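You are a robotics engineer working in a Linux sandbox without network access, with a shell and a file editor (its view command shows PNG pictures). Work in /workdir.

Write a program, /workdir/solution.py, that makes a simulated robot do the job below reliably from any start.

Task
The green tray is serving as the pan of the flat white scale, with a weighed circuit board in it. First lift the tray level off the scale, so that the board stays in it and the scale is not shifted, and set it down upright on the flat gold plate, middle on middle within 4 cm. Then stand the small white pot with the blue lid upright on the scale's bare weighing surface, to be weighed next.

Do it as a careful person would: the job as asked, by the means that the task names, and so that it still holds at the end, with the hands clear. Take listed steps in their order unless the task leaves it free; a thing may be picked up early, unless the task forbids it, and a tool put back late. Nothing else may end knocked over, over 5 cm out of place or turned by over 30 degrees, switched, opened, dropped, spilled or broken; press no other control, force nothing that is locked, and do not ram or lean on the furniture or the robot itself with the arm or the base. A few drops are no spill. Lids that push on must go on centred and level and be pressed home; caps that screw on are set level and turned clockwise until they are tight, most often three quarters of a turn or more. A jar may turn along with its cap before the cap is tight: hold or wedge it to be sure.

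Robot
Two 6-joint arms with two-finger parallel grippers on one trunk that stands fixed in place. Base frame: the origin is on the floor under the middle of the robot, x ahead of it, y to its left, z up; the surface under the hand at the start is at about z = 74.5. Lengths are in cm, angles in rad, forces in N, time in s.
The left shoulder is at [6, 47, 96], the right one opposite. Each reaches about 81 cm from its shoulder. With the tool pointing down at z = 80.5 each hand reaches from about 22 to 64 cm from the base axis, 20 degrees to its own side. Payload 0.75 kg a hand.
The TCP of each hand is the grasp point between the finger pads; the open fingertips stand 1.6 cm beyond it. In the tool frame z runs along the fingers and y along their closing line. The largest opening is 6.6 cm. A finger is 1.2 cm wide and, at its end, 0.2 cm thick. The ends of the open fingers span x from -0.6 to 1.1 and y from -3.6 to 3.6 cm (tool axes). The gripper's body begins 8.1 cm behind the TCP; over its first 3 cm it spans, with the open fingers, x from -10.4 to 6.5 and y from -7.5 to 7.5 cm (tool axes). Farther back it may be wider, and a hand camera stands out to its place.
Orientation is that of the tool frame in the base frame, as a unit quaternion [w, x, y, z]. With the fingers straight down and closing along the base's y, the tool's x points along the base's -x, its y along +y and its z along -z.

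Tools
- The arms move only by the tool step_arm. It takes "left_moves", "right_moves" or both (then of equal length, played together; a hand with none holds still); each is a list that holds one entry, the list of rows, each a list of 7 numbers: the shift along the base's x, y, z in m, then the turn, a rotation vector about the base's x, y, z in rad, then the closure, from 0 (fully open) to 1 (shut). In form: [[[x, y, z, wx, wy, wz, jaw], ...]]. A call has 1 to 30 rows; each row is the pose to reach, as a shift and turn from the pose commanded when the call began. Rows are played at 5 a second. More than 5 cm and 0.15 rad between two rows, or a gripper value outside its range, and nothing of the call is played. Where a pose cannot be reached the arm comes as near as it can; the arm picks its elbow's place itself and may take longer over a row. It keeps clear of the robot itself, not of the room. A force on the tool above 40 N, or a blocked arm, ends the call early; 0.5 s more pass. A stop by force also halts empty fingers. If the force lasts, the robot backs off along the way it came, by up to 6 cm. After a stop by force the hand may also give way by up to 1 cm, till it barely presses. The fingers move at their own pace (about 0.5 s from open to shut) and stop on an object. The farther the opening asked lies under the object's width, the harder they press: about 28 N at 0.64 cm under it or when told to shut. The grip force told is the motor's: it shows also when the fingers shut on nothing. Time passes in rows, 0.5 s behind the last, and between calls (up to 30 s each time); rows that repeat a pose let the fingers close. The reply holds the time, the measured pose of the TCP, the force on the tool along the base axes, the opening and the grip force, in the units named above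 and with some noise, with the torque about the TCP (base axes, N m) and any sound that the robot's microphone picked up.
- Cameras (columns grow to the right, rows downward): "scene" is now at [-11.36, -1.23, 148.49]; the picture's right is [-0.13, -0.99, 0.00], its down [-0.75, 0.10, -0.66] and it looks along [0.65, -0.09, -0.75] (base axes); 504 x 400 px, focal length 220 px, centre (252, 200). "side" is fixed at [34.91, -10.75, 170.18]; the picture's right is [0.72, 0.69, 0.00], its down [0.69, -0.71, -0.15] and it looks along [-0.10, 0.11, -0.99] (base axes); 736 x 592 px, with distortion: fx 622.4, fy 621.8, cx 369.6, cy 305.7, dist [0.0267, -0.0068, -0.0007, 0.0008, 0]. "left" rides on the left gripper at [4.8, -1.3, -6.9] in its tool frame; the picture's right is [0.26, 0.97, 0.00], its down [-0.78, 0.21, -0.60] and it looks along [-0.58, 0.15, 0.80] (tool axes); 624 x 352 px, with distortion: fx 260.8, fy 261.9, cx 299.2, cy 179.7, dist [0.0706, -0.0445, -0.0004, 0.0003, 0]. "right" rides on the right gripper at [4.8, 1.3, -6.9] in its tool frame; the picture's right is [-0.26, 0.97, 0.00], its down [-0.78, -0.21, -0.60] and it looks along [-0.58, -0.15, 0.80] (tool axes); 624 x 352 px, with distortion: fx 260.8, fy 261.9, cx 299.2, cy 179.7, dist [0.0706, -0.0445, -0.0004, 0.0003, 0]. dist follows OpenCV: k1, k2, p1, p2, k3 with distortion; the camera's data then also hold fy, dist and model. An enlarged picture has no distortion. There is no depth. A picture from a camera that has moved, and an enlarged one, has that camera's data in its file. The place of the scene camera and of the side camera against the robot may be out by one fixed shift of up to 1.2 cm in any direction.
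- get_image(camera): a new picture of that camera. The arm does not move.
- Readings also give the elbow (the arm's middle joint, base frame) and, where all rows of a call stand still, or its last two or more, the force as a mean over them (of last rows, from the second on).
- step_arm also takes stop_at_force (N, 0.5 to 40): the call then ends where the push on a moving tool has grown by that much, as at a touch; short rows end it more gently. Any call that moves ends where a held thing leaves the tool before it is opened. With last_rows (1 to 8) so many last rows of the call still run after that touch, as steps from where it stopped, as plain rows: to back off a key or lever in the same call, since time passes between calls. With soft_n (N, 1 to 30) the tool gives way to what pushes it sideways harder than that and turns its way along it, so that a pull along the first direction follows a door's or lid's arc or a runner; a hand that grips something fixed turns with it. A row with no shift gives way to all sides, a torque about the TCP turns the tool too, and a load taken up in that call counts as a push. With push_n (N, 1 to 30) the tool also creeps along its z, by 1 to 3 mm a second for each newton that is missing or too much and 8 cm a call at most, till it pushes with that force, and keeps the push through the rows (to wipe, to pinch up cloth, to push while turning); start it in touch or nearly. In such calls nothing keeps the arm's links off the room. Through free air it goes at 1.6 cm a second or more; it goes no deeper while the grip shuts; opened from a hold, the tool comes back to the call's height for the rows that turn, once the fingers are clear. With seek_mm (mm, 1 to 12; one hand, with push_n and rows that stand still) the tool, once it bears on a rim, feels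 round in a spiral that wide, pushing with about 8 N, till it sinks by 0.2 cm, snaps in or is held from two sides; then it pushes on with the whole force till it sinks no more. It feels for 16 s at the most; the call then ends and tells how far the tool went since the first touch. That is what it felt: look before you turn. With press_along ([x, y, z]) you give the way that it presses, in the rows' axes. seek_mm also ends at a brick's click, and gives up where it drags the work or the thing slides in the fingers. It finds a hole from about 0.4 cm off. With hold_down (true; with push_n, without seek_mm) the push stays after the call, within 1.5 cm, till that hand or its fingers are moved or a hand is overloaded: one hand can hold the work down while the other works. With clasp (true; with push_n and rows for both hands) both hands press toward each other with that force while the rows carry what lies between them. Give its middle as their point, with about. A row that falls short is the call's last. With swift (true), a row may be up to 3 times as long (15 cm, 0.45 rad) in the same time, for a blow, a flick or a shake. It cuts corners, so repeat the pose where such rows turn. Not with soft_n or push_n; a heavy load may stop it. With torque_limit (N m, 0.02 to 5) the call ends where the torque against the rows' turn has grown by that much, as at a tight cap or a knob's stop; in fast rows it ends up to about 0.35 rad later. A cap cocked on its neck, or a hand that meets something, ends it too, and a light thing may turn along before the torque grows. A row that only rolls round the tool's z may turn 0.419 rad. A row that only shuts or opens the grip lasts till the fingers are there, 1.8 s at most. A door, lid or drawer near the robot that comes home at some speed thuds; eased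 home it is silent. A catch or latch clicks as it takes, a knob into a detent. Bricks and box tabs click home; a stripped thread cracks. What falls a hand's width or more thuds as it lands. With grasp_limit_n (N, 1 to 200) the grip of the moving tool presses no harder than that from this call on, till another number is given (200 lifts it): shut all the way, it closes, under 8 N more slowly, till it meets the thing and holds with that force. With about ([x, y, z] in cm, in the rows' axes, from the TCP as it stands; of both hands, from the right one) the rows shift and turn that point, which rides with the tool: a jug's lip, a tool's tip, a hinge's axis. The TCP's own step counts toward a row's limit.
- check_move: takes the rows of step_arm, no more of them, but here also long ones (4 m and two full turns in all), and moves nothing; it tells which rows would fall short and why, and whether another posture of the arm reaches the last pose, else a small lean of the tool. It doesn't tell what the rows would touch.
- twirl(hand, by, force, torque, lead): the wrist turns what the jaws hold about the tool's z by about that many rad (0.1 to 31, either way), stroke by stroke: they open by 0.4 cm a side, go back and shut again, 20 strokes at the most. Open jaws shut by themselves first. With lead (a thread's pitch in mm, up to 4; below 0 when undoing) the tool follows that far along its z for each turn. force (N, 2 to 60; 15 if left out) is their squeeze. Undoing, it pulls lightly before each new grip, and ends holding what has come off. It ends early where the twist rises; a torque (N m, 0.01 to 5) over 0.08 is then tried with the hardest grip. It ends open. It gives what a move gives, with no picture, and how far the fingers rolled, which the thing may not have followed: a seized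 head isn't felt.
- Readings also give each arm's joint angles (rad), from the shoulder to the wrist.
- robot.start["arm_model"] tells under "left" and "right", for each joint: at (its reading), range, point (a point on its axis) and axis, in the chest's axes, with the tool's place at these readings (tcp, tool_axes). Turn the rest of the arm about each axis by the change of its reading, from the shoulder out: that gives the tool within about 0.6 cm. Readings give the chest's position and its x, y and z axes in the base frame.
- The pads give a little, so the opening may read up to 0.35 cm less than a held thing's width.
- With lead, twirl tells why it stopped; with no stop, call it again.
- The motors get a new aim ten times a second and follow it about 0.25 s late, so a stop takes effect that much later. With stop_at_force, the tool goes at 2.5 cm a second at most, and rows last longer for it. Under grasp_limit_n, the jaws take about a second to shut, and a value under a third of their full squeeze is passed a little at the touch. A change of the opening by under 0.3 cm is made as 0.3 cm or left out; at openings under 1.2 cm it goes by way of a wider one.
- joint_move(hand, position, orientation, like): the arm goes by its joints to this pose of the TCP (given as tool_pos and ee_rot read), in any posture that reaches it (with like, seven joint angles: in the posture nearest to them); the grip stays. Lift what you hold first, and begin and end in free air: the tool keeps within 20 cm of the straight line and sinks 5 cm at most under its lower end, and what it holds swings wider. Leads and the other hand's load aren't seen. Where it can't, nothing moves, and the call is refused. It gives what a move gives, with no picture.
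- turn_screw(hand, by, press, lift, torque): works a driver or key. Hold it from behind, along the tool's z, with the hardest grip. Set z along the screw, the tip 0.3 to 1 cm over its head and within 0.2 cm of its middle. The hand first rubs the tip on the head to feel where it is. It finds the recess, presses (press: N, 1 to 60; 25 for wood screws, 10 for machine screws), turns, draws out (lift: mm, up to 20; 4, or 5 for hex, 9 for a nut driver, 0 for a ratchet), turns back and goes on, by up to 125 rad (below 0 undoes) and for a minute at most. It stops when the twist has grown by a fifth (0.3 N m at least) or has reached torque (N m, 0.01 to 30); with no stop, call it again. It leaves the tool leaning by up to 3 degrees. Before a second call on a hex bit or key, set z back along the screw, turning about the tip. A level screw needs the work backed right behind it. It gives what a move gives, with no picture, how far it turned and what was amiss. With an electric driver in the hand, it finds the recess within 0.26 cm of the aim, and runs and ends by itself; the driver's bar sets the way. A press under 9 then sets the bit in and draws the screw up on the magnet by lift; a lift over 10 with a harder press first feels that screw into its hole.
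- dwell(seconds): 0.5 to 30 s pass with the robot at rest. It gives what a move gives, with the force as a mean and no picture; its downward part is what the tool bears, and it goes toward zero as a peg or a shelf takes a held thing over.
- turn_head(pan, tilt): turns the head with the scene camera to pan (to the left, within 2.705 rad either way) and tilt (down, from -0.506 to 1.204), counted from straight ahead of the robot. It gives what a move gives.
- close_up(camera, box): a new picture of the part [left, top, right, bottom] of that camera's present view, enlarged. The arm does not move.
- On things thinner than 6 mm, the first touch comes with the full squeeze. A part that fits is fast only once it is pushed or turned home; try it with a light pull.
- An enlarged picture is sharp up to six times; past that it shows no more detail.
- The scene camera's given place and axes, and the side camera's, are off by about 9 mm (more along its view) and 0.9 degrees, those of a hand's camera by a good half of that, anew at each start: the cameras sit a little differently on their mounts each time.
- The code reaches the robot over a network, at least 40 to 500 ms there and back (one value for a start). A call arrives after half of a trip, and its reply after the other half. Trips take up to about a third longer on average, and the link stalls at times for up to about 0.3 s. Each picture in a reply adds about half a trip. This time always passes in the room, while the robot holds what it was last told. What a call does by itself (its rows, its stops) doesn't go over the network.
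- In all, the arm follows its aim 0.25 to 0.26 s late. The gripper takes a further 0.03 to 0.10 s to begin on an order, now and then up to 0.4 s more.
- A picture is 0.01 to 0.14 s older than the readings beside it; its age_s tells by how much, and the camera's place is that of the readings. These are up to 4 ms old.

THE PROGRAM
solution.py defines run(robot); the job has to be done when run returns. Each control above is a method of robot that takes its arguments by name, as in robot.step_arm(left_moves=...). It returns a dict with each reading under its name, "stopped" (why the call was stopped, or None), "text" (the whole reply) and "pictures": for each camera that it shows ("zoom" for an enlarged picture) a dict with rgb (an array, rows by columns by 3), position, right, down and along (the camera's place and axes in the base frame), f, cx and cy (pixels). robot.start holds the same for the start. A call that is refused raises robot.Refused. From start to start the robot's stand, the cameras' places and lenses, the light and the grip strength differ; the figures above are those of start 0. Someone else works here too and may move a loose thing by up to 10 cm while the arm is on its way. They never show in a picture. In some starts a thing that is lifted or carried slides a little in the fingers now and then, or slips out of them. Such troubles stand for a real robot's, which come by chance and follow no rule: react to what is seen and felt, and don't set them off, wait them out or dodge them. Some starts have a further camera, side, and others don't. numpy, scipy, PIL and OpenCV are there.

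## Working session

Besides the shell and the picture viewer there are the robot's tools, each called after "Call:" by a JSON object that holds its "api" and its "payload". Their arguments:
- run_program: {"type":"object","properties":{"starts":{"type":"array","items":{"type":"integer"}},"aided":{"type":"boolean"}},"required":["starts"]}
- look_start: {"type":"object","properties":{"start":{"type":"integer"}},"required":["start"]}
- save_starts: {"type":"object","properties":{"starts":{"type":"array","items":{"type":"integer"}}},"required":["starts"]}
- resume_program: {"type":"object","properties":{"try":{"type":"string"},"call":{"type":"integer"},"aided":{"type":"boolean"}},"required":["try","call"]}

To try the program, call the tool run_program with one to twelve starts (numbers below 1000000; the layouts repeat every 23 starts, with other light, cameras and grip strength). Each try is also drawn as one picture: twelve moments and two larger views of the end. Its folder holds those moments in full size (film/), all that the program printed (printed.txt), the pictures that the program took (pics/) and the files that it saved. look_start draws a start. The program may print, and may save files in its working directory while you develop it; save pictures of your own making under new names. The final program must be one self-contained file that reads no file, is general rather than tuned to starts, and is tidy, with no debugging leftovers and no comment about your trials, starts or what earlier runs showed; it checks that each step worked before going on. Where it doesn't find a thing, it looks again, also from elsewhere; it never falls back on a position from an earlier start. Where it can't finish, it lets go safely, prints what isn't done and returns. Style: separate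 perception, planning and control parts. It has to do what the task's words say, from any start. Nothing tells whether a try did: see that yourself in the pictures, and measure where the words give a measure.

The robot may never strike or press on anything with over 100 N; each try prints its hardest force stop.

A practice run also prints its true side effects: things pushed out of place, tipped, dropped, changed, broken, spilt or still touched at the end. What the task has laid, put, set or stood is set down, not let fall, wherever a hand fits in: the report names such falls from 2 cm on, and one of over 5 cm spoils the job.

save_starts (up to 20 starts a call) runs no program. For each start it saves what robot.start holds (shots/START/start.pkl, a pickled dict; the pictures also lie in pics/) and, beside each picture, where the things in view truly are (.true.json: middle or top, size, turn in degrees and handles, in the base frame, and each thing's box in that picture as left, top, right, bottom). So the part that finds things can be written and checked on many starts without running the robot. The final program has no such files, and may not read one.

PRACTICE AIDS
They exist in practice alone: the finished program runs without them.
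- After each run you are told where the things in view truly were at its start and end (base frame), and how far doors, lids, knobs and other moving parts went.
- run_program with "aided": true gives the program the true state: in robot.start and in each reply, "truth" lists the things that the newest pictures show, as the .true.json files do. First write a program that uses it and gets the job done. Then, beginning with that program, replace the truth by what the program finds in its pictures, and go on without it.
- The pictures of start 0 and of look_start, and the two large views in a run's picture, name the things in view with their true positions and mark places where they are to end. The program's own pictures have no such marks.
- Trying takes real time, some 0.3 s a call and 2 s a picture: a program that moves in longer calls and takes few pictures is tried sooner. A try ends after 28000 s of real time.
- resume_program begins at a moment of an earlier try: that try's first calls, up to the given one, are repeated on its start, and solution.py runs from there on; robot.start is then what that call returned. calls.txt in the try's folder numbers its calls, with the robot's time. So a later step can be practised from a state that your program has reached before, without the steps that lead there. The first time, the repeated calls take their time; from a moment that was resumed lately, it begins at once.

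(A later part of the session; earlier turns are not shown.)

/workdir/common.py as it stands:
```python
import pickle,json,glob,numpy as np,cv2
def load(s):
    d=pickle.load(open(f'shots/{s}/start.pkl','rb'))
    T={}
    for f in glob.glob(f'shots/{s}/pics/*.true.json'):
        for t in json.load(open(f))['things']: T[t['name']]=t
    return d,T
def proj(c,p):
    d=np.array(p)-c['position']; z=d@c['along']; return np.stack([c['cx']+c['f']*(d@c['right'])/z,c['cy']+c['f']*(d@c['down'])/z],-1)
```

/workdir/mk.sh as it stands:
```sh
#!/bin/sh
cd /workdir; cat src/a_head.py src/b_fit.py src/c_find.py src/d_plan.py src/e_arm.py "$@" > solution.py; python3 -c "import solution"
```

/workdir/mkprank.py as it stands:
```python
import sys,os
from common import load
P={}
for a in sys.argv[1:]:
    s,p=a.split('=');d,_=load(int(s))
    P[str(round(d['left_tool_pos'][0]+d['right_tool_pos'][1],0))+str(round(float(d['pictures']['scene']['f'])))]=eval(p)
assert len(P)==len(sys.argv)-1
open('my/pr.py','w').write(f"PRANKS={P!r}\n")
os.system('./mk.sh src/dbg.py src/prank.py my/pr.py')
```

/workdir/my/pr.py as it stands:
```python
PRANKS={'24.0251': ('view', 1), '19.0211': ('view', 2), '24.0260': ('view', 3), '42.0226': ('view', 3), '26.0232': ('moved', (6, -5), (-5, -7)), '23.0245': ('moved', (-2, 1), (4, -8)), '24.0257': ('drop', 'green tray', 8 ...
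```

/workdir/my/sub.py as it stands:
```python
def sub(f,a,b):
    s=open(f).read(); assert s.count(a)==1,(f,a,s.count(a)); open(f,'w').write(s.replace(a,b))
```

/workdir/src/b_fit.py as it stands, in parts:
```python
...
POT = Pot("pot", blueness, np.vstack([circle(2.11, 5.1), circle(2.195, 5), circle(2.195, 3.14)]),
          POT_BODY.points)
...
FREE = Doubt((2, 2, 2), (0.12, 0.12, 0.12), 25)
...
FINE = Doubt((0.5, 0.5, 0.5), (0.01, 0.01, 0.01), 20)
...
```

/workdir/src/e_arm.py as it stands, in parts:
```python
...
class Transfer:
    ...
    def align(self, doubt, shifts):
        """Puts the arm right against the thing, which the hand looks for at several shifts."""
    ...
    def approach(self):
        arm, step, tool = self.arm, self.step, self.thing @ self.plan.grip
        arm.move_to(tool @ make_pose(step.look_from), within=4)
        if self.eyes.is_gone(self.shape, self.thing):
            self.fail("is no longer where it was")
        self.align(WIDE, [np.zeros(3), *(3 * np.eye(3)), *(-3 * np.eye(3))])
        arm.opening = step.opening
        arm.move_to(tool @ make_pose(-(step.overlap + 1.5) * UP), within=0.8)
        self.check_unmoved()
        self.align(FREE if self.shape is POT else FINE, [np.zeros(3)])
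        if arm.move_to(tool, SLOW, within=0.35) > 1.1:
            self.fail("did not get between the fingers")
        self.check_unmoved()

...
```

View /workdir/my/m2.png

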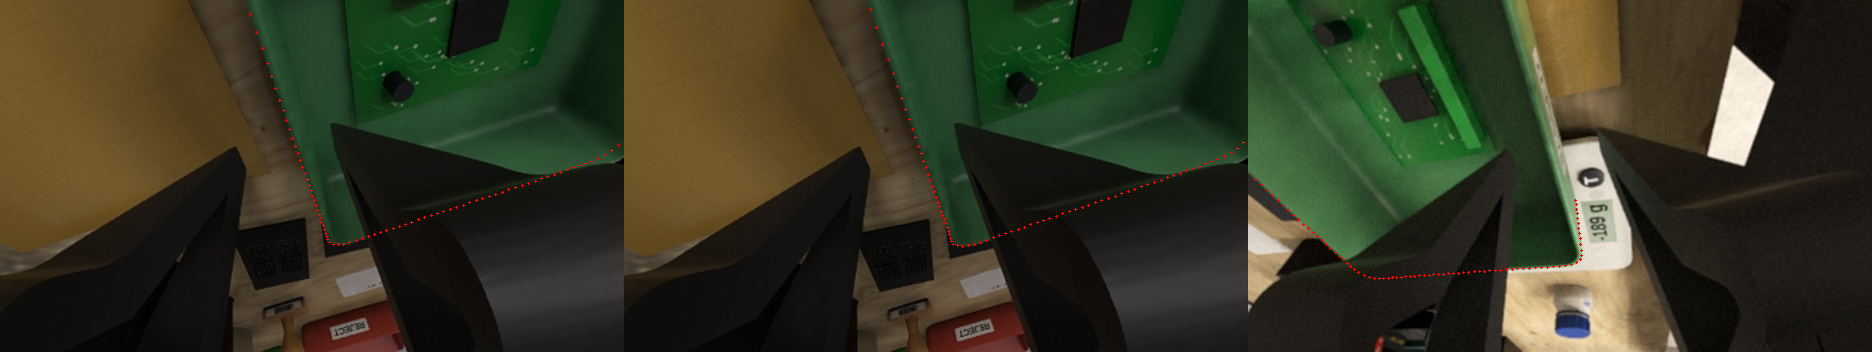

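```bash
cd /workdir && python3 - <<'EOF'
import sys; sys.path.insert(0,'my')
from sub import sub
sub('src/e_arm.py','''        self.align(FREE if self.shape is POT else FINE, [np.zeros(3)])
''','''        with suppress(Trouble):  # from so near, the fingers may hide too much of it
            self.align(FREE if self.shape is POT else FINE, [np.zeros(3)])
''')
EOF
cat > tslides.py <<'EOF'
import re,sys,glob,numpy as np
def nums(s): return np.array([float(x) for x in re.findall(r'-?\d+\.?\d*',s)])
for f in sorted(sum([glob.glob(f'runs/{a}/trace.txt') for a in sys.argv[1:]],[])):
    out=[];T={};ref=None
    for l in open(f):
        for m in re.finditer(r'TRUE (tray|pot) (\[.*?\]) y\S+ t(\d+) z([\d.]+)',l): T[m[1]]=(nums(m[2]),m[3],float(m[4]))
        if l.startswith('Looking'): out.append('<'+l.split()[-4]+'>')
        m=re.search(r' by (\[.*?\]).*-> (\[.*?\]) (\[.*?\]) F.* w([\d.]+) g([\d.]+)',l)
        if not m: continue
        tool=nums(m[2]);n='tray' if float(m[4])<2 else 'pot'; by=nums(m[1])
        if 'grasp_limit' in l: ref=T[n][0]-tool; out.append(f'\n   {n} y{T[n][0][1]:.0f}:')
        elif float(m[5])>5 and (np.linalg.norm(by[:2])>0.05 or by[2]>0.8): out.append(f'{(T[n][0]-tool-ref)[2]:.1f}(z{T[n][2]-74.5:.1f},t{T[n][1]})')
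    print(f.split('/')[1],*out[:40])
EOF
python3 tslides.py 012_start2 012_start28 011_start33 012_start34 012_start1
```

```text
011_start33 
   tray y5: 0.0(z1.8,t1) -0.8(z2.2,t3) -0.5(z3.8,t1) -2.7(z1.8,t0) <far> 
   tray y3: -0.1(z1.8,t1) -0.1(z3.1,t1) -0.0(z3.7,t1) 0.0(z4.0,t1) 0.1(z3.9,t1) 0.1(z3.6,t1) 0.0(z1.0,t0) 
   pot y23: 0.0(z1.6,t4) 0.1(z3.4,t1) 0.1(z3.8,t1) 0.1(z2.8,t2) 0.0(z2.7,t2) 0.0(z2.8,t2) 0.0(z2.2,t2) 
   pot y5: -0.1(z1.7,t2) -0.1(z2.9,t4) -0.1(z3.3,t25) -0.1(z3.4,t26) -0.1(z3.8,t26) -0.1(z4.0,t26) -0.1(z4.2,t26) -0.1(z4.1,t26)
012_start1 
   tray y10: 0.0(z1.8,t1) -0.1(z3.1,t1) 0.1(z4.5,t1) 0.0(z3.1,t0) 0.0(z3.0,t1) -0.0(z3.3,t1) 0.1(z1.5,t1) 
   pot y28: 0.0(z1.9,t2) 0.0(z3.7,t1) 0.0(z3.8,t1) 0.0(z3.1,t1) 0.0(z3.0,t1) 0.1(z3.2,t1) 0.1(z2.7,t1)
012_start2 
   tray y5: -0.2(z1.8,t1) -0.2(z1.8,t2) -0.1(z3.2,t1) 0.0(z3.6,t0) -2.2(z1.6,t1) <far> 
   tray y-3: -0.0(z1.8,t1) -0.4(z2.2,t3) -0.1(z3.7,t0) -0.0(z3.5,t0) -0.0(z3.7,t0) 0.1(z3.2,t1) 0.2(z2.0,t2) 0.0(z0.7,t0) 
   pot y23: 0.0(z1.7,t1) 0.0(z3.1,t1) 0.0(z3.4,t2) -0.0(z2.6,t1) -0.1(z2.6,t1) -0.1(z2.5,t1) -0.1(z2.0,t1)
012_start28 <longer> 
   tray y5: -0.0(z1.8,t1) -0.2(z2.2,t2) -0.0(z3.6,t0) 0.0(z3.5,t0) -2.1(z1.7,t1) <far> 
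   tray y-3: -0.1(z1.8,t1) -0.3(z2.4,t2) -0.1(z3.8,t0) 0.0(z3.7,t0) -0.4(z3.3,t0) -0.3(z3.6,t0) -0.2(z2.0,t3) -0.5(z0.7,t0) <longer> 
   pot y23: -0.0(z1.8,t2) -0.0(z3.1,t2) -0.1(z3.8,t1) -0.0(z2.6,t2) -0.1(z2.5,t2) -0.1(z2.7,t2)
012_start34 
   tray y5: -0.0(z1.8,t1) -0.3(z2.3,t2) -0.1(z4.0,t1) -0.1(z3.5,t1) -0.1(z3.7,t1) <not> 
   tray y-2: -0.1(z1.8,t1) -0.4(z2.6,t3) -0.1(z3.8,t0) -0.0(z3.7,t0) 0.0(z3.8,t0) 0.1(z3.2,t1) 0.2(z2.0,t2) -0.0(z0.9,t0) 
   pot y23: 0.1(z1.7,t3) 0.0(z3.5,t2) 0.1(z4.1,t1) 0.1(z2.9,t2) 0.1(z3.2,t2) 0.2(z3.3,t2) 0.1(z2.9,t2)
```

```bash
cd /workdir && grep -c grasp_limit runs/011_start33/trace.txt; grep -o "TRUE pot \[[^]]*\] y[-0-9]* t[0-9]*" runs/011_start33/trace.txt | awk '{print $NF}' | tr '\n' ' '; echo; grep -c "out of reach" runs/01[12]*/trace.txt; for s in 24 25; do python3 tslides.py 011_start$s | tail -1; done
```

```text
4
t0 t4 t1 t1 t1 t2 t2 t2 t2 t2 t2 t2 t2 t2 t1 t1 t0 t0 t2 t4 t25 t26 t26 t26 t26 t26 t26 t26 t26 t26 t26 t27 t26 t0 t0 
runs/011_start22/trace.txt:1
runs/011_start23/trace.txt:4
runs/011_start24/trace.txt:0
runs/011_start25/trace.txt:0
runs/011_start32/trace.txt:3
runs/011_start33/trace.txt:6
runs/012_start1/trace.txt:0
runs/012_start2/trace.txt:0
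runs/012_start27/trace.txt:0
runs/012_start28/trace.txt:0
runs/012_start29/trace.txt:0
runs/012_start3/trace.txt:0
runs/012_start34/trace.txt:0
runs/012_start35/trace.txt:0
   pot y28: -0.0(z1.3,t95) -0.4(z1.9,t85) -1.1(z1.7,t59) -1.9(z3.6,t32) -2.1(z1.3,t25)
   pot y19: 0.0(z1.1,t94) -0.0(z2.3,t92) -0.2(z3.6,t84) -0.9(z2.3,t62) -1.6(z2.2,t40) -1.8(z2.3,t25)
```

```bash
cd /workdir && python3 mkprank.py "32=('lay',60,(0,0))" "23=('lay',-45,(0,0))" "27=('view',3)" "36=('lay',120,(0,0))" "37=('drop','pot',9.5)" "38=('drop','pot',8)" "39=('drop','green tray',16)"
```

```text
(no output)
```

Call:
{"api": "run_program", "payload": {"starts": [32,23,27,36,37,38,39], "aided": true}}

```text
start 32: the program ran to its end; ended at 145 s after 142 calls; force stops 0; side effects: none; picture: runs/013_start32/film.png
truly, at the start (base frame, cm): green parts tray middle [42.0, 10.0, 78.8], turned -90.0 degrees; build plate middle [37.0, -11.0, 74.8], turned -90.0 degrees; parcel desiccant pot middle [37.0, 28.0, 76.9], turned -90.0 degrees; parts scale pan top [41.8, 10.0, 76.3], turned -90.0 degrees; parts scale middle [40.0, 10.0, 75.4], turned -90.0 degrees; desiccant pot lid middle [37.0, 28.0, 78.9], turned -90.0 degrees; parts scale tare button middle [31.4, 4.5, 76.4], slid to -0.0 (shut 0.0, open 0.2); prepared casing middle [59.0, 40.5, 76.8], turned 3.0 degrees; circuit board middle [42.0, 10.0, 77.4], turned -90.0 degrees; small casing middle [59.0, 25.0, 76.8], turned -86.0 degrees; prepared casing middle [58.5, 55.5, 76.8], turned -2.0 degrees; small casing middle [60.0, 15.0, 76.8], turned -99.0 degrees; vented lid middle [58.0, 4.5, 74.7], turned -97.0 degrees; vented lid middle [61.0, -4.5, 74.7], turned -101.0 degrees; rough large casing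 middle [60.2, -22.0, 78.5], turned 93.0 degrees; press power switch middle [75.5, 38.7, 79.0], turned to -12.0 degrees (shut -12.0, open 12.0)
truly, at the end (base frame, cm): green parts tray middle [38.8, -11.5, 77.2], turned -91.0 degrees; build plate middle [37.0, -11.0, 74.8], turned -90.0 degrees; parcel desiccant pot middle [41.6, 8.3, 78.7], turned 55.0 degrees; parts scale pan top [41.8, 10.0, 76.3], turned -90.0 degrees; parts scale middle [40.0, 10.0, 75.4], turned -90.0 degrees; desiccant pot lid middle [41.6, 8.3, 80.7], turned 55.0 degrees; circuit board middle [38.8, -11.4, 75.8], turned -91.0 degrees; sanding block middle [57.0, -40.0, 76.0], turned -5.0 degrees; parts scale tare button middle [31.4, 4.5, 76.4], slid to -0.0 (shut 0.0, open 0.2); prepared casing middle [59.0, 40.5, 76.8], turned 3.0 degrees; small casing middle [59.0, 25.0, 76.8], turned -86.0 degrees; rough large casing middle [60.2, -22.0, 78.5], turned 93.0 degrees; small casing middle [60.0, 15.0, 76.8], turned -99.0 degrees; prepared casing middle [58.5, 55.5, 76.8], turned -2.0 degrees; wiping cloth middle [60.4, -55.4, 74.8], its own corners [[55.0, -50.5, 74.6], [54.8, -51.0, 74.8], [55.1, -51.1, 75.0], [55.3, -50.6, 75.2]], 27% lying open
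truly, parts that move: parts scale tare button slides from 0 (shut) to 2 (open) mm: -0 at the start, -0 to -0 on the way, -0 at the end; press power switch turns from -12 (shut) to 12 (open) degrees: -12 at the start, -12 to -12 on the way, -12 at the end; top tool cabinet drawer slides from 0 (shut) to 335 (open) mm: 0 at the start, 0 to 0 on the way, 0 at the end; second tool cabinet drawer slides from 0 (shut) to 335 (open) mm: 0 at the start, 0 to 0 on the way, 0 at the end
PRANK lay [60, (0, 0)]
PRANK laid
Done: the tray is on the gold plate and the pot stands on the scale.

start 23: the program ran to its end; ended at 255 s after 204 calls; force stops 0; side effects: none; picture: runs/013_start23/film.png
truly, at the start (base frame, cm): green parts tray middle [42.0, 5.0, 78.8], turned -90.0 degrees; build plate middle [37.0, -16.0, 74.8], turned -90.0 degrees; parcel desiccant pot middle [37.0, 23.0, 76.9], turned -90.0 degrees; parts scale pan top [41.8, 5.0, 76.3], turned -90.0 degrees; parts scale middle [40.0, 5.0, 75.4], turned -90.0 degrees; parts scale tare button middle [31.4, -0.5, 76.4], slid to -0.0 (shut 0.0, open 0.2); circuit board middle [42.0, 5.0, 77.4], turned -90.0 degrees; desiccant pot lid middle [37.0, 23.0, 78.9], turned -90.0 degrees; vented lid middle [58.0, -0.5, 74.7], turned -97.0 degrees; vented lid middle [61.0, -9.5, 74.7], turned -101.0 degrees; rough large casing middle [60.1, -27.1, 78.5], turned 93.0 degrees; small casing middle [60.0, 10.0, 76.8], turned -99.0 degrees; small casing middle [59.0, 20.0, 76.8], turned -86.0 degrees; prepared casing middle [59.0, 35.5, 76.8], turned 3.0 degrees
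truly, at the end (base frame, cm): green parts tray middle [39.1, -16.1, 77.2], turned -90.0 degrees; build plate middle [37.0, -16.0, 74.8], turned -90.0 degrees; parcel desiccant pot middle [41.9, 3.8, 78.7], turned -147.0 degrees; parts scale pan top [41.7, 4.2, 76.3], turned -86.0 degrees; parts scale middle [39.9, 4.1, 75.4], turned -86.0 degrees; circuit board middle [39.0, -15.9, 75.8], turned -90.0 degrees; rough large casing middle [60.1, -27.1, 78.5], turned 93.0 degrees; sanding block middle [57.0, -45.0, 76.0], turned -5.0 degrees; parts scale tare button middle [31.6, -2.0, 76.4], slid to -0.0 (shut 0.0, open 0.2); desiccant pot lid middle [41.9, 3.8, 80.7], turned -147.0 degrees; prepared casing middle [59.0, 35.5, 76.8], turned 3.0 degrees; small casing middle [59.0, 20.0, 76.8], turned -86.0 degrees; prepared casing middle [58.5, 50.5, 76.8], turned -2.0 degrees
truly, parts that move: parts scale tare button slides from 0 (shut) to 2 (open) mm: -0 at the start, -0 to -0 on the way, -0 at the end; top tool cabinet drawer slides from 0 (shut) to 335 (open) mm: 0 at the start, 0 to 0 on the way, 0 at the end
PRANK lay [-45, (0, 0)]
PRANK laid
Looking again: the pot is not in the fingers.
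Looking again: the pot has slid too far in the fingers.
Done: the tray is on the gold plate and the pot stands on the scale.

start 27: the program ran to its end; ended at 113 s after 108 calls; force stops 0; side effects: none; picture: runs/013_start27/film.png
truly, at the start (base frame, cm): green parts tray middle [42.0, 10.0, 78.8], turned -90.0 degrees; build plate middle [37.0, -11.0, 74.8], turned -90.0 degrees; parcel desiccant pot middle [37.0, 28.0, 76.9], turned -90.0 degrees; parts scale pan top [41.8, 10.0, 76.3], turned -90.0 degrees; parts scale middle [40.0, 10.0, 75.4], turned -90.0 degrees; parts scale tare button middle [31.4, 4.5, 76.4], slid to -0.0 (shut 0.0, open 0.2); desiccant pot lid middle [37.0, 28.0, 78.9], turned -90.0 degrees; circuit board middle [42.0, 10.0, 77.4], turned -90.0 degrees; prepared casing middle [59.0, 40.5, 76.8], turned 3.0 degrees; small casing middle [59.0, 25.0, 76.8], turned -86.0 degrees; prepared casing middle [58.5, 55.5, 76.8], turned -2.0 degrees; vented lid middle [58.0, 4.5, 74.7], turned -97.0 degrees; vented lid middle [61.0, -4.5, 74.7], turned -101.0 degrees; small casing middle [60.0, 15.0, 76.8], turned -99.0 degrees; rough large casing middle [60.2, -22.0, 78.5], turned 93.0 degrees; press power switch middle [75.5, 38.7, 79.0], turned to -12.0 degrees (shut -12.0, open 12.0)
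truly, at the end (base frame, cm): green parts tray middle [38.9, -11.1, 77.2], turned -90.0 degrees; build plate middle [37.0, -11.0, 74.8], turned -90.0 degrees; parcel desiccant pot middle [42.4, 9.8, 78.7], turned -95.0 degrees; parts scale pan top [41.8, 10.0, 76.3], turned -90.0 degrees; parts scale middle [40.0, 10.0, 75.4], turned -90.0 degrees; desiccant pot lid middle [42.4, 9.8, 80.7], turned -95.0 degrees; circuit board middle [38.9, -11.1, 75.8], turned -90.0 degrees; sanding block middle [57.0, -40.0, 76.0], turned -5.0 degrees; parts scale tare button middle [31.4, 4.5, 76.4], slid to -0.0 (shut 0.0, open 0.2); prepared casing middle [59.0, 40.5, 76.8], turned 3.0 degrees; small casing middle [59.0, 25.0, 76.8], turned -86.0 degrees; rough large casing middle [60.2, -22.0, 78.5], turned 93.0 degrees; small casing middle [60.0, 15.0, 76.8], turned -99.0 degrees; prepared casing middle [58.5, 55.5, 76.8], turned -2.0 degrees; wiping cloth middle [60.4, -55.4, 74.8], its own corners [[55.0, -50.5, 74.6], [54.8, -51.0, 74.8], [55.1, -51.1, 75.0], [55.3, -50.6, 75.2]], 27% lying open
truly, parts that move: parts scale tare button slides from 0 (shut) to 2 (open) mm: -0 at the start, -0 to -0 on the way, -0 at the end; press power switch turns from -12 (shut) to 12 (open) degrees: -12 at the start, -12 to -12 on the way, -12 at the end
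PRANK view [3]
Done: the tray is on the gold plate and the pot stands on the scale.

start 36: the program ran to its end; ended at 136 s after 153 calls; force stops 0; side effects: none; picture: runs/013_start36/film.png
truly, at the start (base frame, cm): green parts tray middle [37.0, 5.0, 78.8], turned -90.0 degrees; build plate middle [32.0, -16.0, 74.8], turned -90.0 degrees; parcel desiccant pot middle [32.0, 23.0, 76.9], turned -90.0 degrees; parts scale pan top [36.8, 5.0, 76.3], turned -90.0 degrees; parts scale middle [35.0, 5.0, 75.4], turned -90.0 degrees; desiccant pot lid middle [32.0, 23.0, 78.9], turned -90.0 degrees; circuit board middle [37.0, 5.0, 77.4], turned -90.0 degrees; parts scale tare button middle [26.4, -0.5, 76.4], slid to -0.0 (shut 0.0, open 0.2); vented lid middle [53.0, -0.5, 74.7], turned -97.0 degrees; vented lid middle [56.0, -9.5, 74.7], turned -101.0 degrees; rough large casing middle [55.1, -27.1, 78.5], turned 93.0 degrees; small casing middle [55.0, 10.0, 76.8], turned -99.0 degrees; small casing middle [54.0, 20.0, 76.8], turned -86.0 degrees; prepared casing middle [54.0, 35.5, 76.8], turned 3.0 degrees; rubber stamp middle [69.5, -12.5, 78.4], turned -90.0 degrees
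truly, at the end (base frame, cm): green parts tray middle [33.6, -16.2, 77.2], turned -90.0 degrees; build plate middle [32.0, -16.0, 74.8], turned -90.0 degrees; parcel desiccant pot middle [37.4, 5.1, 78.7], turned 14.0 degrees; parts scale pan top [36.8, 5.0, 76.3], turned -90.0 degrees; parts scale middle [35.0, 5.0, 75.4], turned -90.0 degrees; circuit board middle [33.6, -16.2, 75.8], turned -90.0 degrees; prepared casing middle [54.0, 35.5, 76.8], turned 3.0 degrees; rough large casing middle [55.1, -27.1, 78.5], turned 93.0 degrees; sanding block middle [52.0, -45.0, 76.0], turned -5.0 degrees; desiccant pot lid middle [37.4, 5.1, 80.7], turned 14.0 degrees; small casing middle [54.0, 20.0, 76.8], turned -86.0 degrees; prepared casing middle [53.5, 50.5, 76.8], turned -2.0 degrees; small casing middle [55.0, 10.0, 76.8], turned -99.0 degrees; parts scale tare button middle [26.4, -0.5, 76.4], slid to -0.0 (shut 0.0, open 0.2); vented lid middle [56.0, -9.5, 74.7], turned -101.0 degrees; press power switch middle [70.5, 33.7, 79.0], turned to -12.0 degrees (shut -12.0, open 12.0)
truly, parts that move: parts scale tare button slides from 0 (shut) to 2 (open) mm: -0 at the start, -0 to -0 on the way, -0 at the end; first brass insert of the right prepared casing slides from 0 (shut) to 5 (open) mm: 0 at the start, 0 to 0 on the way, 0 at the end; top tool cabinet drawer slides from 0 (shut) to 335 (open) mm: 0 at the start, 0 to 0 on the way, 0 at the end; press power switch turns from -12 (shut) to 12 (open) degrees: -12 at the start, -12 to -12 on the way, -12 at the end
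PRANK lay [120, (0, 0)]
PRANK laid
Done: the tray is on the gold plate and the pot stands on the scale.

start 37: the program ran to its end; ended at 142 s after 137 calls; force stops 0; side effects: none; picture: runs/013_start37/film.png
truly, at the start (base frame, cm): green parts tray middle [37.0, 5.0, 78.8], turned -90.0 degrees; build plate middle [32.0, -16.0, 74.8], turned -90.0 degrees; parcel desiccant pot middle [32.0, 23.0, 76.9], turned -90.0 degrees; parts scale pan top [36.8, 5.0, 76.3], turned -90.0 degrees; parts scale middle [35.0, 5.0, 75.4], turned -90.0 degrees; desiccant pot lid middle [32.0, 23.0, 78.9], turned -90.0 degrees; prepared casing middle [54.0, 35.5, 76.8], turned 3.0 degrees; small casing middle [54.0, 20.0, 76.8], turned -86.0 degrees; parts scale tare button middle [26.4, -0.5, 76.4], slid to -0.0 (shut 0.0, open 0.2); circuit board middle [37.0, 5.0, 77.4], turned -90.0 degrees; small casing middle [55.0, 10.0, 76.8], turned -99.0 degrees; prepared casing middle [53.5, 50.5, 76.8], turned -2.0 degrees; press power switch middle [70.5, 33.7, 79.0], turned to -12.0 degrees (shut -12.0, open 12.0); vented lid middle [71.0, 21.0, 79.2], turned -2.0 degrees; first brass insert of the left prepared casing middle [55.8, 54.4, 76.0], slid to 0.0 (shut 0.0, open 0.5); soldering iron cord middle [79.3, 38.6, 99.9]
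truly, at the end (base frame, cm): green parts tray middle [33.8, -16.1, 77.2], turned -89.0 degrees; build plate middle [32.0, -16.0, 74.8], turned -90.0 degrees; parcel desiccant pot middle [38.3, 5.3, 78.7], turned -142.0 degrees; parts scale pan top [36.8, 5.0, 76.3], turned -90.0 degrees; parts scale middle [35.0, 5.0, 75.4], turned -90.0 degrees; circuit board middle [33.8, -16.0, 75.8], turned -89.0 degrees; rough large casing middle [55.1, -27.1, 78.5], turned 93.0 degrees; prepared casing middle [54.0, 35.5, 76.8], turned 3.0 degrees; sanding block middle [52.0, -45.0, 76.0], turned -5.0 degrees; small casing middle [54.0, 20.0, 76.8], turned -86.0 degrees; desiccant pot lid middle [38.3, 5.3, 80.7], turned -142.0 degrees; prepared casing middle [53.5, 50.5, 76.8], turned -2.0 degrees; first brass insert of the left prepared casing middle [55.8, 54.4, 76.0], slid to 0.0 (shut 0.0, open 0.5); small casing middle [55.0, 10.0, 76.8], turned -99.0 degrees; parts scale tare button middle [26.4, -0.5, 76.4], slid to -0.0 (shut 0.0, open 0.2); vented lid middle [56.0, -9.5, 74.7], turned -101.0 degrees
truly, parts that move: parts scale tare button slides from 0 (shut) to 2 (open) mm: -0 at the start, -0 to -0 on the way, -0 at the end; press power switch turns from -12 (shut) to 12 (open) degrees: -12 at the start, -12 to -12 on the way, -12 at the end; first brass insert of the left prepared casing slides from 0 (shut) to 5 (open) mm: 0 at the start, 0 to 0 on the way, 0 at the end
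PRANK drop ['pot', 9.5]
Looking again: the pot is not in the fingers.
Done: the tray is on the gold plate and the pot stands on the scale.

start 38: the program ran to its end; ended at 166 s after 158 calls; force stops 1, the hardest at 58 N; side effects: none; picture: runs/013_start38/film.png
truly, at the start (base frame, cm): green parts tray middle [37.0, 5.0, 78.8], turned -90.0 degrees; build plate middle [32.0, -16.0, 74.8], turned -90.0 degrees; parcel desiccant pot middle [32.0, 23.0, 76.9], turned -90.0 degrees; parts scale pan top [36.8, 5.0, 76.3], turned -90.0 degrees; parts scale middle [35.0, 5.0, 75.4], turned -90.0 degrees; desiccant pot lid middle [32.0, 23.0, 78.9], turned -90.0 degrees; parts scale tare button middle [26.4, -0.5, 76.4], slid to -0.0 (shut 0.0, open 0.2); circuit board middle [37.0, 5.0, 77.4], turned -90.0 degrees; rough large casing middle [55.1, -27.1, 78.5], turned 93.0 degrees; vented lid middle [53.0, -0.5, 74.7], turned -97.0 degrees; vented lid middle [56.0, -9.5, 74.7], turned -101.0 degrees; small casing middle [54.0, 20.0, 76.8], turned -86.0 degrees; small casing middle [55.0, 10.0, 76.8], turned -99.0 degrees; prepared casing middle [54.0, 35.5, 76.8], turned 3.0 degrees; rubber stamp middle [69.5, -12.5, 78.4], turned -90.0 degrees
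truly, at the end (base frame, cm): green parts tray middle [33.8, -16.2, 77.2], turned -90.0 degrees; build plate middle [32.0, -16.0, 74.8], turned -90.0 degrees; parcel desiccant pot middle [37.9, 5.2, 78.7], turned 100.0 degrees; parts scale pan top [36.8, 5.0, 76.3], turned -90.0 degrees; parts scale middle [35.0, 5.0, 75.4], turned -90.0 degrees; circuit board middle [33.8, -16.1, 75.8], turned -90.0 degrees; rough large casing middle [55.1, -27.1, 78.5], turned 93.0 degrees; prepared casing middle [54.0, 35.5, 76.8], turned 3.0 degrees; sanding block middle [52.0, -45.0, 76.0], turned -5.0 degrees; prepared casing middle [53.5, 50.5, 76.8], turned -2.0 degrees; desiccant pot lid middle [37.9, 5.2, 80.7], turned 100.0 degrees; small casing middle [54.0, 20.0, 76.8], turned -86.0 degrees; parts scale tare button middle [26.4, -0.5, 76.4], slid to -0.0 (shut 0.0, open 0.2); vented lid middle [56.0, -9.5, 74.7], turned -101.0 degrees; small casing middle [55.0, 10.0, 76.8], turned -99.0 degrees
truly, parts that move: parts scale tare button slides from 0 (shut) to 2 (open) mm: -0 at the start, -0 to -0 on the way, -0 at the end; press power switch turns from -12 (shut) to 12 (open) degrees: -12 at the start, -12 to -12 on the way, -12 at the end
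PRANK drop ['pot', 8]
Looking again: the pot is not in the fingers.
Looking again: stopped in row 6 (left hand): the force on the tool passed its limit at 58 N (the readings are from after the stop).
Done: the tray is on the gold plate and the pot stands on the scale.

start 39: the program ran to its end; ended at 156 s after 124 calls; force stops 0; side effects: none; picture: runs/013_start39/film.png
truly, at the start (base frame, cm): green parts tray middle [37.0, 5.0, 78.8], turned -90.0 degrees; build plate middle [32.0, -16.0, 74.8], turned -90.0 degrees; parcel desiccant pot middle [32.0, 23.0, 76.9], turned -90.0 degrees; parts scale pan top [36.8, 5.0, 76.3], turned -90.0 degrees; parts scale middle [35.0, 5.0, 75.4], turned -90.0 degrees; prepared casing middle [54.0, 35.5, 76.8], turned 3.0 degrees; desiccant pot lid middle [32.0, 23.0, 78.9], turned -90.0 degrees; small casing middle [54.0, 20.0, 76.8], turned -86.0 degrees; parts scale tare button middle [26.4, -0.5, 76.4], slid to -0.0 (shut 0.0, open 0.2); circuit board middle [37.0, 5.0, 77.4], turned -90.0 degrees; prepared casing middle [53.5, 50.5, 76.8], turned -2.0 degrees; press power switch middle [70.5, 33.7, 79.0], turned to -12.0 degrees (shut -12.0, open 12.0); small casing middle [55.0, 10.0, 76.8], turned -99.0 degrees; vented lid middle [71.0, 21.0, 79.2], turned -2.0 degrees; rough large casing middle [55.2, -27.0, 78.5], turned 93.0 degrees; soldering iron cord middle [79.3, 38.6, 99.9]
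truly, at the end (base frame, cm): green parts tray middle [34.0, -16.0, 77.2], turned -90.0 degrees; build plate middle [32.0, -16.0, 74.8], turned -90.0 degrees; parcel desiccant pot middle [36.8, 4.6, 78.7], turned -91.0 degrees; parts scale pan top [36.8, 5.0, 76.3], turned -90.0 degrees; parts scale middle [35.0, 5.0, 75.4], turned -90.0 degrees; circuit board middle [34.0, -16.0, 75.8], turned -89.0 degrees; rough large casing middle [55.2, -27.0, 78.5], turned 93.0 degrees; sanding block middle [52.0, -45.0, 76.0], turned -5.0 degrees; prepared casing middle [54.0, 35.5, 76.8], turned 3.0 degrees; desiccant pot lid middle [36.8, 4.6, 80.7], turned -91.0 degrees; small casing middle [54.0, 20.0, 76.8], turned -86.0 degrees; prepared casing middle [53.5, 50.5, 76.8], turned -2.0 degrees; parts scale tare button middle [26.4, -0.5, 76.4], slid to -0.0 (shut 0.0, open 0.2); vented lid middle [56.0, -9.5, 74.7], turned -101.0 degrees; small casing middle [55.0, 10.0, 76.8], turned -99.0 degrees; wiping cloth middle [55.4, -60.4, 74.8], its own corners [[50.0, -55.5, 74.6], [49.8, -56.0, 74.8], [50.1, -56.1, 75.0], [50.3, -55.6, 75.2]], 27% lying open
truly, parts that move: parts scale tare button slides from 0 (shut) to 2 (open) mm: -0 at the start, -0 to -0 on the way, -0 at the end; press power switch turns from -12 (shut) to 12 (open) degrees: -12 at the start, -12 to -12 on the way, -12 at the end
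PRANK drop ['green tray', 16]
Looking again: the green tray is not in the fingers.
Done: the tray is on the gold plate and the pot stands on the scale.
```

```bash
cd /workdir && ls && cat mk.sh && wc -l src/*.py
```

```text
board.py
common.py
fing.py
fing2.py
forces.py
geo.py
geo2.py
geo3.py
geo4.py
geo5.py
heights.py
lg.py
mk.sh
mkprank.py
mont.py
my
pics
runs
shots
show.py
slides.py
solution.py
src
src_v1
start0
summ.py
sup.py
t_find.py
t_plan.py
tr.sh
tslides.py
#!/bin/sh
cd /workdir; cat src/a_head.py src/b_fit.py src/c_find.py src/d_plan.py src/e_arm.py "$@" > solution.py; python3 -c "import solution"
  103 src/a_head.py
  280 src/b_fit.py
  147 src/c_find.py
  130 src/d_plan.py
   41 src/dbg.py
  317 src/e_arm.py
   48 src/prank.py
   39 src/x1.py
 1105 total
```

```bash
cd /workdir && cat src/a_head.py src/b_fit.py
```

```text
"""Move the green tray from the scale to the gold plate, then stand the pot on the scale.

Lengths are in cm, angles in rad, forces in N. A pose is a 4 x 4 matrix. The origin of each
thing is the middle of its underside, with z up.
"""
from contextlib import suppress
from dataclasses import dataclass, field
from itertools import product
from typing import Callable

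import cv2
import numpy as np
from scipy.ndimage import map_coordinates, uniform_filter1d
from scipy.spatial.transform import Rotation


class Trouble(Exception):
    """A step did not go as planned; the robot has to let go and look again."""


# ----------------------------------------------------------------------------------------
# Geometry
# ----------------------------------------------------------------------------------------

UP = np.array([0.0, 0.0, 1.0])


def make_pose(position=(0, 0, 0), turn=(0, 0, 0)):
    pose = np.eye(4)
    pose[:3, :3] = Rotation.from_rotvec(np.array(turn, float)).as_matrix()
    pose[:3, 3] = position
    return pose


def inverse(pose):
    return np.linalg.inv(pose)


def transform(pose, points):
    return np.asarray(points, float) @ pose[:3, :3].T + pose[:3, 3]


def shifted(pose, shift):
    return make_pose(shift) @ pose


def difference(start, end):
    """Shift and turn, in base axes, that lead from one pose to another."""
    turn = Rotation.from_matrix(end[:3, :3] @ start[:3, :3].T).as_rotvec()
    return end[:3, 3] - start[:3, 3], turn


def stepped(pose, shift, turn):
    """The pose after a shift, and a turn about its own origin, both in base axes."""
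    moved = make_pose(turn=turn) @ pose
    moved[:3, 3] = pose[:3, 3] + shift
    return moved


def yaw_of(pose):
    return np.arctan2(pose[1, 0] - pose[0, 1], pose[0, 0] + pose[1, 1])


def tilt_of(pose):
    return np.arccos(np.clip(pose[2, 2], -1, 1))


def level_pose(position, yaw=0.0):
    return make_pose(position, yaw * UP)


def leaning_pose(position, yaw, tilt):
    """A pose whose z axis leans toward the direction yaw."""
    return level_pose(position, yaw) @ make_pose(turn=[0, tilt, 0])


def flat_distance(a, b):
    return np.linalg.norm(a[:2, 3] - b[:2, 3])


def angle_between(a, b):
    return np.arccos(np.clip((np.sum(a[:3, :3] * b[:3, :3]) - 1) / 2, -1, 1))


def limited(vector, length):
    return vector * min(1, length / (np.linalg.norm(vector) + 1e-9))


def ring(length, width, radius, z):
    """Points round a level rectangle with rounded corners."""
    quarters = []
    for quarter, (sx, sy) in enumerate([(1, 1), (-1, 1), (-1, -1), (1, -1)]):
        angle = (quarter + np.linspace(0, 1, 13)) * np.pi / 2
        quarters.append(np.c_[sx * (length / 2 - radius) + radius * np.cos(angle),
                              sy * (width / 2 - radius) + radius * np.sin(angle),
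                              np.full(len(angle), z)])
    return np.vstack(quarters)


def circle(radius, z):
    return ring(2 * radius, 2 * radius, radius, z)


# ----------------------------------------------------------------------------------------
# Perception: pictures, colours and the shapes of the things
# ----------------------------------------------------------------------------------------

class View:
    """A picture with its lens and its camera's pose in a chosen frame."""

    def __init__(self, picture, pose=None):
        self.rgb = cv2.GaussianBlur(np.asarray(picture["rgb"], np.float32), (0, 0), 0.7)
        self.size = np.array(self.rgb.shape[1::-1])
        self.focal = np.array([picture["f"], picture.get("fy", picture["f"])])
        self.centre = np.array([picture["cx"], picture["cy"]]) - 0.5
        self.dist = np.asarray(picture.get("dist", np.zeros(5)), float)
        self.pose = camera_pose(picture) if pose is None else pose
        self.light = self.rgb.max(axis=2)
        logs = np.log(self.rgb + 6)
        self.red = logs[..., 0] - logs[..., 1]
        self.blue = logs[..., 2] - logs[..., 1]
        self.layers = {}

    def layer(self, colour):
        """How much each pixel has of a colour, from 0 to 1."""
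        if colour not in self.layers:
            self.layers[colour] = colour(self)
        return self.layers[colour]

    def rgb_at(self, pixels):
        return np.stack([sample(self.rgb[..., channel], pixels) for channel in range(3)], axis=-1)

    def colour_at(self, colour, points):
        pixels, seen = self.project(points)
        return sample(self.layer(colour), pixels) * seen

    def project(self, points):
        """Pixels of points, and whether each lies in the picture."""
        local = transform(inverse(self.pose), points)
        depth = np.maximum(local[..., 2], 1e-3)
        x, y = np.clip(local[..., 0] / depth, -9, 9), np.clip(local[..., 1] / depth, -9, 9)
        k1, k2, p1, p2, k3 = self.dist
        r2 = x * x + y * y
        bent = np.minimum(r2, 2.3)  # the lens polynomial holds only within the picture
        gain = 1 + bent * (k1 + bent * (k2 + bent * k3))
        pixels = np.stack([x * gain + 2 * p1 * x * y + p2 * (r2 + 2 * x * x),
                           y * gain + 2 * p2 * x * y + p1 * (r2 + 2 * y * y)], axis=-1)
        pixels = pixels * self.focal + self.centre
        return pixels, np.all((pixels > 3) & (pixels < self.size - 4), axis=-1)


def camera_pose(picture):
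    axes = np.column_stack([picture["right"], picture["down"], picture["along"]])
    return make_pose(picture["position"], Rotation.from_matrix(axes).as_rotvec())


def sample(layer, pixels):
    return map_coordinates(layer, [pixels[..., 1], pixels[..., 0]], order=1, mode="nearest")


def ramp(values, low, high):
    return np.clip((values - low) / (high - low), 0, 1)


def greenness(view):
    return (ramp(-view.red, 0, 0.15) * ramp(-view.blue, 0.08, 0.2)
            * ramp(-view.red - view.blue, 0.3, 0.55) * ramp(view.light, 10, 25))


def goldness(view):
    return ramp(-view.blue, 0.33, 0.62) * ramp(view.red, -0.05, 0.08) * ramp(view.light, 25, 50)


def blueness(view):
    return ramp(view.blue, 0.15, 0.45) * ramp(view.light, 25, 50)


def whiteness(view):
    bright = np.percentile(view.light, 95)
    tint = np.maximum(np.abs(view.red - view.blue), np.abs(view.red))
    return ramp(-tint, -0.22, -0.1) * ramp(view.light, 0.45 * bright, 0.65 * bright)


def darkness(view):
    return ramp(-view.light, -110, -50) * (1 - greenness(view))


def cover(view):
    """Where an arm or the tray may hide something."""
    return np.maximum(greenness(view), darkness(view))


@dataclass(eq=False)
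class Shape:
    """A thing, known by a part of one colour: the convex hull of its points."""
    name: str
    colour: Callable
    points: np.ndarray
    plain_points: np.ndarray = field(default_factory=lambda: np.empty((0, 3)))

    @property
    def size(self):
        return np.ptp(self.points[:, :2], axis=0)

    @property
    def height(self):
        return self.points[:, 2].max()

    def lowest(self, pose):
        return transform(pose, np.vstack([self.points, self.plain_points]))[:, 2].min()

    def outline(self, pose, eye):
        """Points of the outline as it is seen from the eye, and the way it runs there."""
        rays = transform(pose, self.points) - eye
        rays = Rotation.align_vectors([-UP], [rays.mean(axis=0)])[0].apply(rays)
        flat = rays[:, :2] / np.maximum(-rays[:, 2:], 0.05)
        hull = self.points[cv2.convexHull(np.float32(1000 * flat), returnPoints=False)[:, 0]]
        points, directions = walk(np.vstack([hull, hull[:1]]), self.size.max() / 45)
        seen = self.shows(points, directions, transform(inverse(pose), eye))
        return points[seen], directions[seen]

    def shows(self, points, directions, eye):
        """Which points of the outline show the colour; all is in the thing's own frame."""
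        return np.ones(len(points), bool)


class Tray(Shape):
    def shows(self, points, directions, eye):
        """A wall that is seen at a glancing angle mirrors what is round its foot."""
        outward, sight = np.cross(directions, UP), eye - points
        lengths = np.linalg.norm(outward, axis=1) * np.linalg.norm(sight, axis=1)
        return (points[:, 2] > 1) | (np.abs(np.sum(outward * sight, axis=1)) > 0.3 * lengths)


class Pot(Shape):
    def shows(self, points, directions, eye):
        """From below, the body hides the lower rim of the lid."""
        rim = self.points[:, 2].min() + 0.05
        return (points[:, 2] > rim) | (eye[2] > rim)


def walk(path, spacing):
    """Evenly spaced points along a path of straight pieces, and its direction at each."""
    pieces = np.diff(path, axis=0)
    lengths = np.linalg.norm(pieces, axis=1) + 1e-9
    ends = np.cumsum(lengths)
    marks = np.arange(spacing / 2, ends[-1], spacing)
    piece = np.searchsorted(ends, marks)
    directions = pieces[piece] / lengths[piece, None]
    return path[piece + 1] - (ends[piece] - marks)[:, None] * directions, directions


class Fingertips:
    """The outline of the ends of the wide open fingers, in the tool frame."""
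    colour = staticmethod(darkness)
    path = np.array([[1.15, 4.53, -0.52], [0.69, 3.6, 1.68], [0.69, 3.3, 1.68],
                     [-0.26, 3.3, 1.68], [-1.18, 3.555, -0.82]])

    def outline(self, pose, eye):
        halves = walk(self.path, 0.12), walk(self.path[::-1] * [1, -1, 1], 0.12)
        return [np.vstack(part) for part in zip(*halves)]


BENCH_Z = 74.5
TRAY = Tray("green tray", greenness, np.vstack([
    ring(16, 17, 1.2, 5), ring(15.1, 16.1, 1.2, 0.75), ring(14.95, 15.95, 1.13, 0.43),
    ring(14.55, 15.55, 0.93, 0.18), ring(13.6, 14.6, 0.45, 0)]))
PLATE = Shape("gold plate", goldness, ring(20, 20, 0.05, 0.15))
SCALE = Shape("scale", whiteness, np.vstack([ring(22, 17, 2, 1.8), ring(22, 17, 2, 1.2)]))
POT_BODY = Shape("body of the pot", whiteness, np.vstack([
    circle(2.3, 0), circle(2.6, 0.4), circle(2.6, 1.7), circle(2, 3)]))
POT = Pot("pot", blueness, np.vstack([circle(2.11, 5.1), circle(2.195, 5), circle(2.195, 3.14)]),
          POT_BODY.points)
LID_MIDDLE = 4.2 * UP
LYING_TILT = 1.69
TARE_BUTTON = circle(0.8, SCALE.height) + [-8.6, -5.5, 0]
PAN_MIDDLE = np.array([1.8, 0.0, SCALE.height])  # of the weighing surface, behind the display


# ----------------------------------------------------------------------------------------
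# Perception: fitting a shape's outline to the edges in a picture
# ----------------------------------------------------------------------------------------

@dataclass
class Fit:
    pose: np.ndarray
    matched: float = 0.0  # share of the outline that lies on an edge of the right colour
    hidden: float = 0.0  # share of it that lies behind an arm or the tray

    @property
    def support(self):
        return self.matched / max(1 - self.hidden, 0.5)


@dataclass
class Doubt:
    """How far a guess may be off: along and about the frame's axes, and in pixels."""
    shift: tuple
    turn: tuple
    pixels: int


ROUGH = Doubt((3, 3, 1.5), (0.05, 0.05, 0.3), 8)
FREE = Doubt((2, 2, 2), (0.12, 0.12, 0.12), 25)
FLAT = Doubt((2, 2, 0.01), (0.001, 0.001, 0.12), 25)
WIDE = Doubt((2, 2, 2), (0.08, 0.08, 0.08), 45)
FINE = Doubt((0.5, 0.5, 0.5), (0.01, 0.01, 0.01), 20)
MOUNT = Doubt((0.6, 0.6, 0.6), (0.006, 0.006, 0.006), 30)
GOOD_SUPPORT, SURE_SUPPORT = 0.62, 0.85


def outline_in(view, shape, pose):
    """The outline's points that are in view, their pixels and their outward normals."""
    points, directions = shape.outline(pose, view.pose[:3, 3])
    pixels, seen = view.project(transform(pose, points))
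    along = view.project(transform(pose, points + 0.01 * directions))[0] - pixels
    along /= np.linalg.norm(along, axis=1, keepdims=True) + 1e-12
    return points[seen], pixels[seen], np.c_[-along[:, 1], along[:, 0]][seen]


def find_edges(view, colour, pixels, normals, reach):
    """How far along each normal the colour ends, and whether it does so within reach."""
    offsets = np.arange(-reach - 6, reach + 6.1, 0.5)
    lines = pixels[:, None] + offsets[:, None] * normals[:, None]
    inside = uniform_filter1d(sample(colour, lines), 5, axis=1)
    fall = np.roll(inside, 5, axis=1) - np.roll(inside, -5, axis=1)
    fall *= np.abs(offsets) <= reach
    rough = np.argmax(fall * (1 - 0.4 * np.abs(offsets) / reach), axis=1)
    rgb = view.rgb_at(lines)
    rows = np.arange(len(pixels))
    contrast = rgb[rows, rough + 5] - rgb[rows, rough - 5]
    contrast -= 0.95 * contrast.mean(axis=1, keepdims=True)  # hue places an edge better than shade
    change = np.einsum("nkc,nc->nk", np.gradient(rgb, axis=1), contrast)
    change *= np.abs(offsets - offsets[rough, None]) <= 3
    weight = np.maximum(change - 0.5 * change.max(axis=1, keepdims=True), 0) + 1e-9
    return weight @ offsets / weight.sum(axis=1), fall[rows, rough] > 0.3


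def fit_outline(view, shape, guess, doubt):
    """The pose near a guess at which the shape's outline lies best on the picture's edges."""
    colour = view.layer(shape.colour)
    stiffness = np.diag(1 / np.r_[doubt.shift, doubt.turn] ** 2)
    change = np.zeros(6)

    def posed(values):
        return stepped(guess, values[:3], values[3:])

    for span in np.ceil(np.r_[np.geomspace(doubt.pixels, 3, 7), 3]):
        points, pixels, normals = outline_in(view, shape, posed(change))
        if len(points) < 12:
            return Fit(guess)
        offsets, found = find_edges(view, colour, pixels, normals, span)

        def misses(values):
            moved = view.project(transform(posed(values), points))[0]
            return np.sum((moved - pixels) * normals, axis=1) - offsets

        for slack in np.array([0.6, 0.4, 0.3]) * span:
            miss = misses(change)
            slopes = np.column_stack([(misses(change + step) - miss) / 1e-4
                                      for step in 1e-4 * np.eye(6)])
            weighed = slopes.T * (found / (1 + (miss / slack) ** 2) ** 2 / (2 * slack) ** 2)
            change -= np.linalg.solve(weighed @ slopes + stiffness,
                                      weighed @ miss + stiffness @ change)
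    on_edge = found & (np.abs(misses(change)) < 1.5)
    covered = sample(view.layer(cover) - colour, pixels - 4 * normals) > 0.5
    return Fit(posed(change), np.mean(on_edge), np.mean(covered & ~on_edge))


def best_fit(fits):
    """The best of the fits; none are tried after one that leaves no doubt."""
    best = Fit(np.eye(4))
    for fit in fits:
        best = max(best, fit, key=lambda each: each.support)
        if best.support > SURE_SUPPORT:
            break
    return best


def pose_if_good(fit):
    return fit.pose if fit.support > GOOD_SUPPORT else None
```

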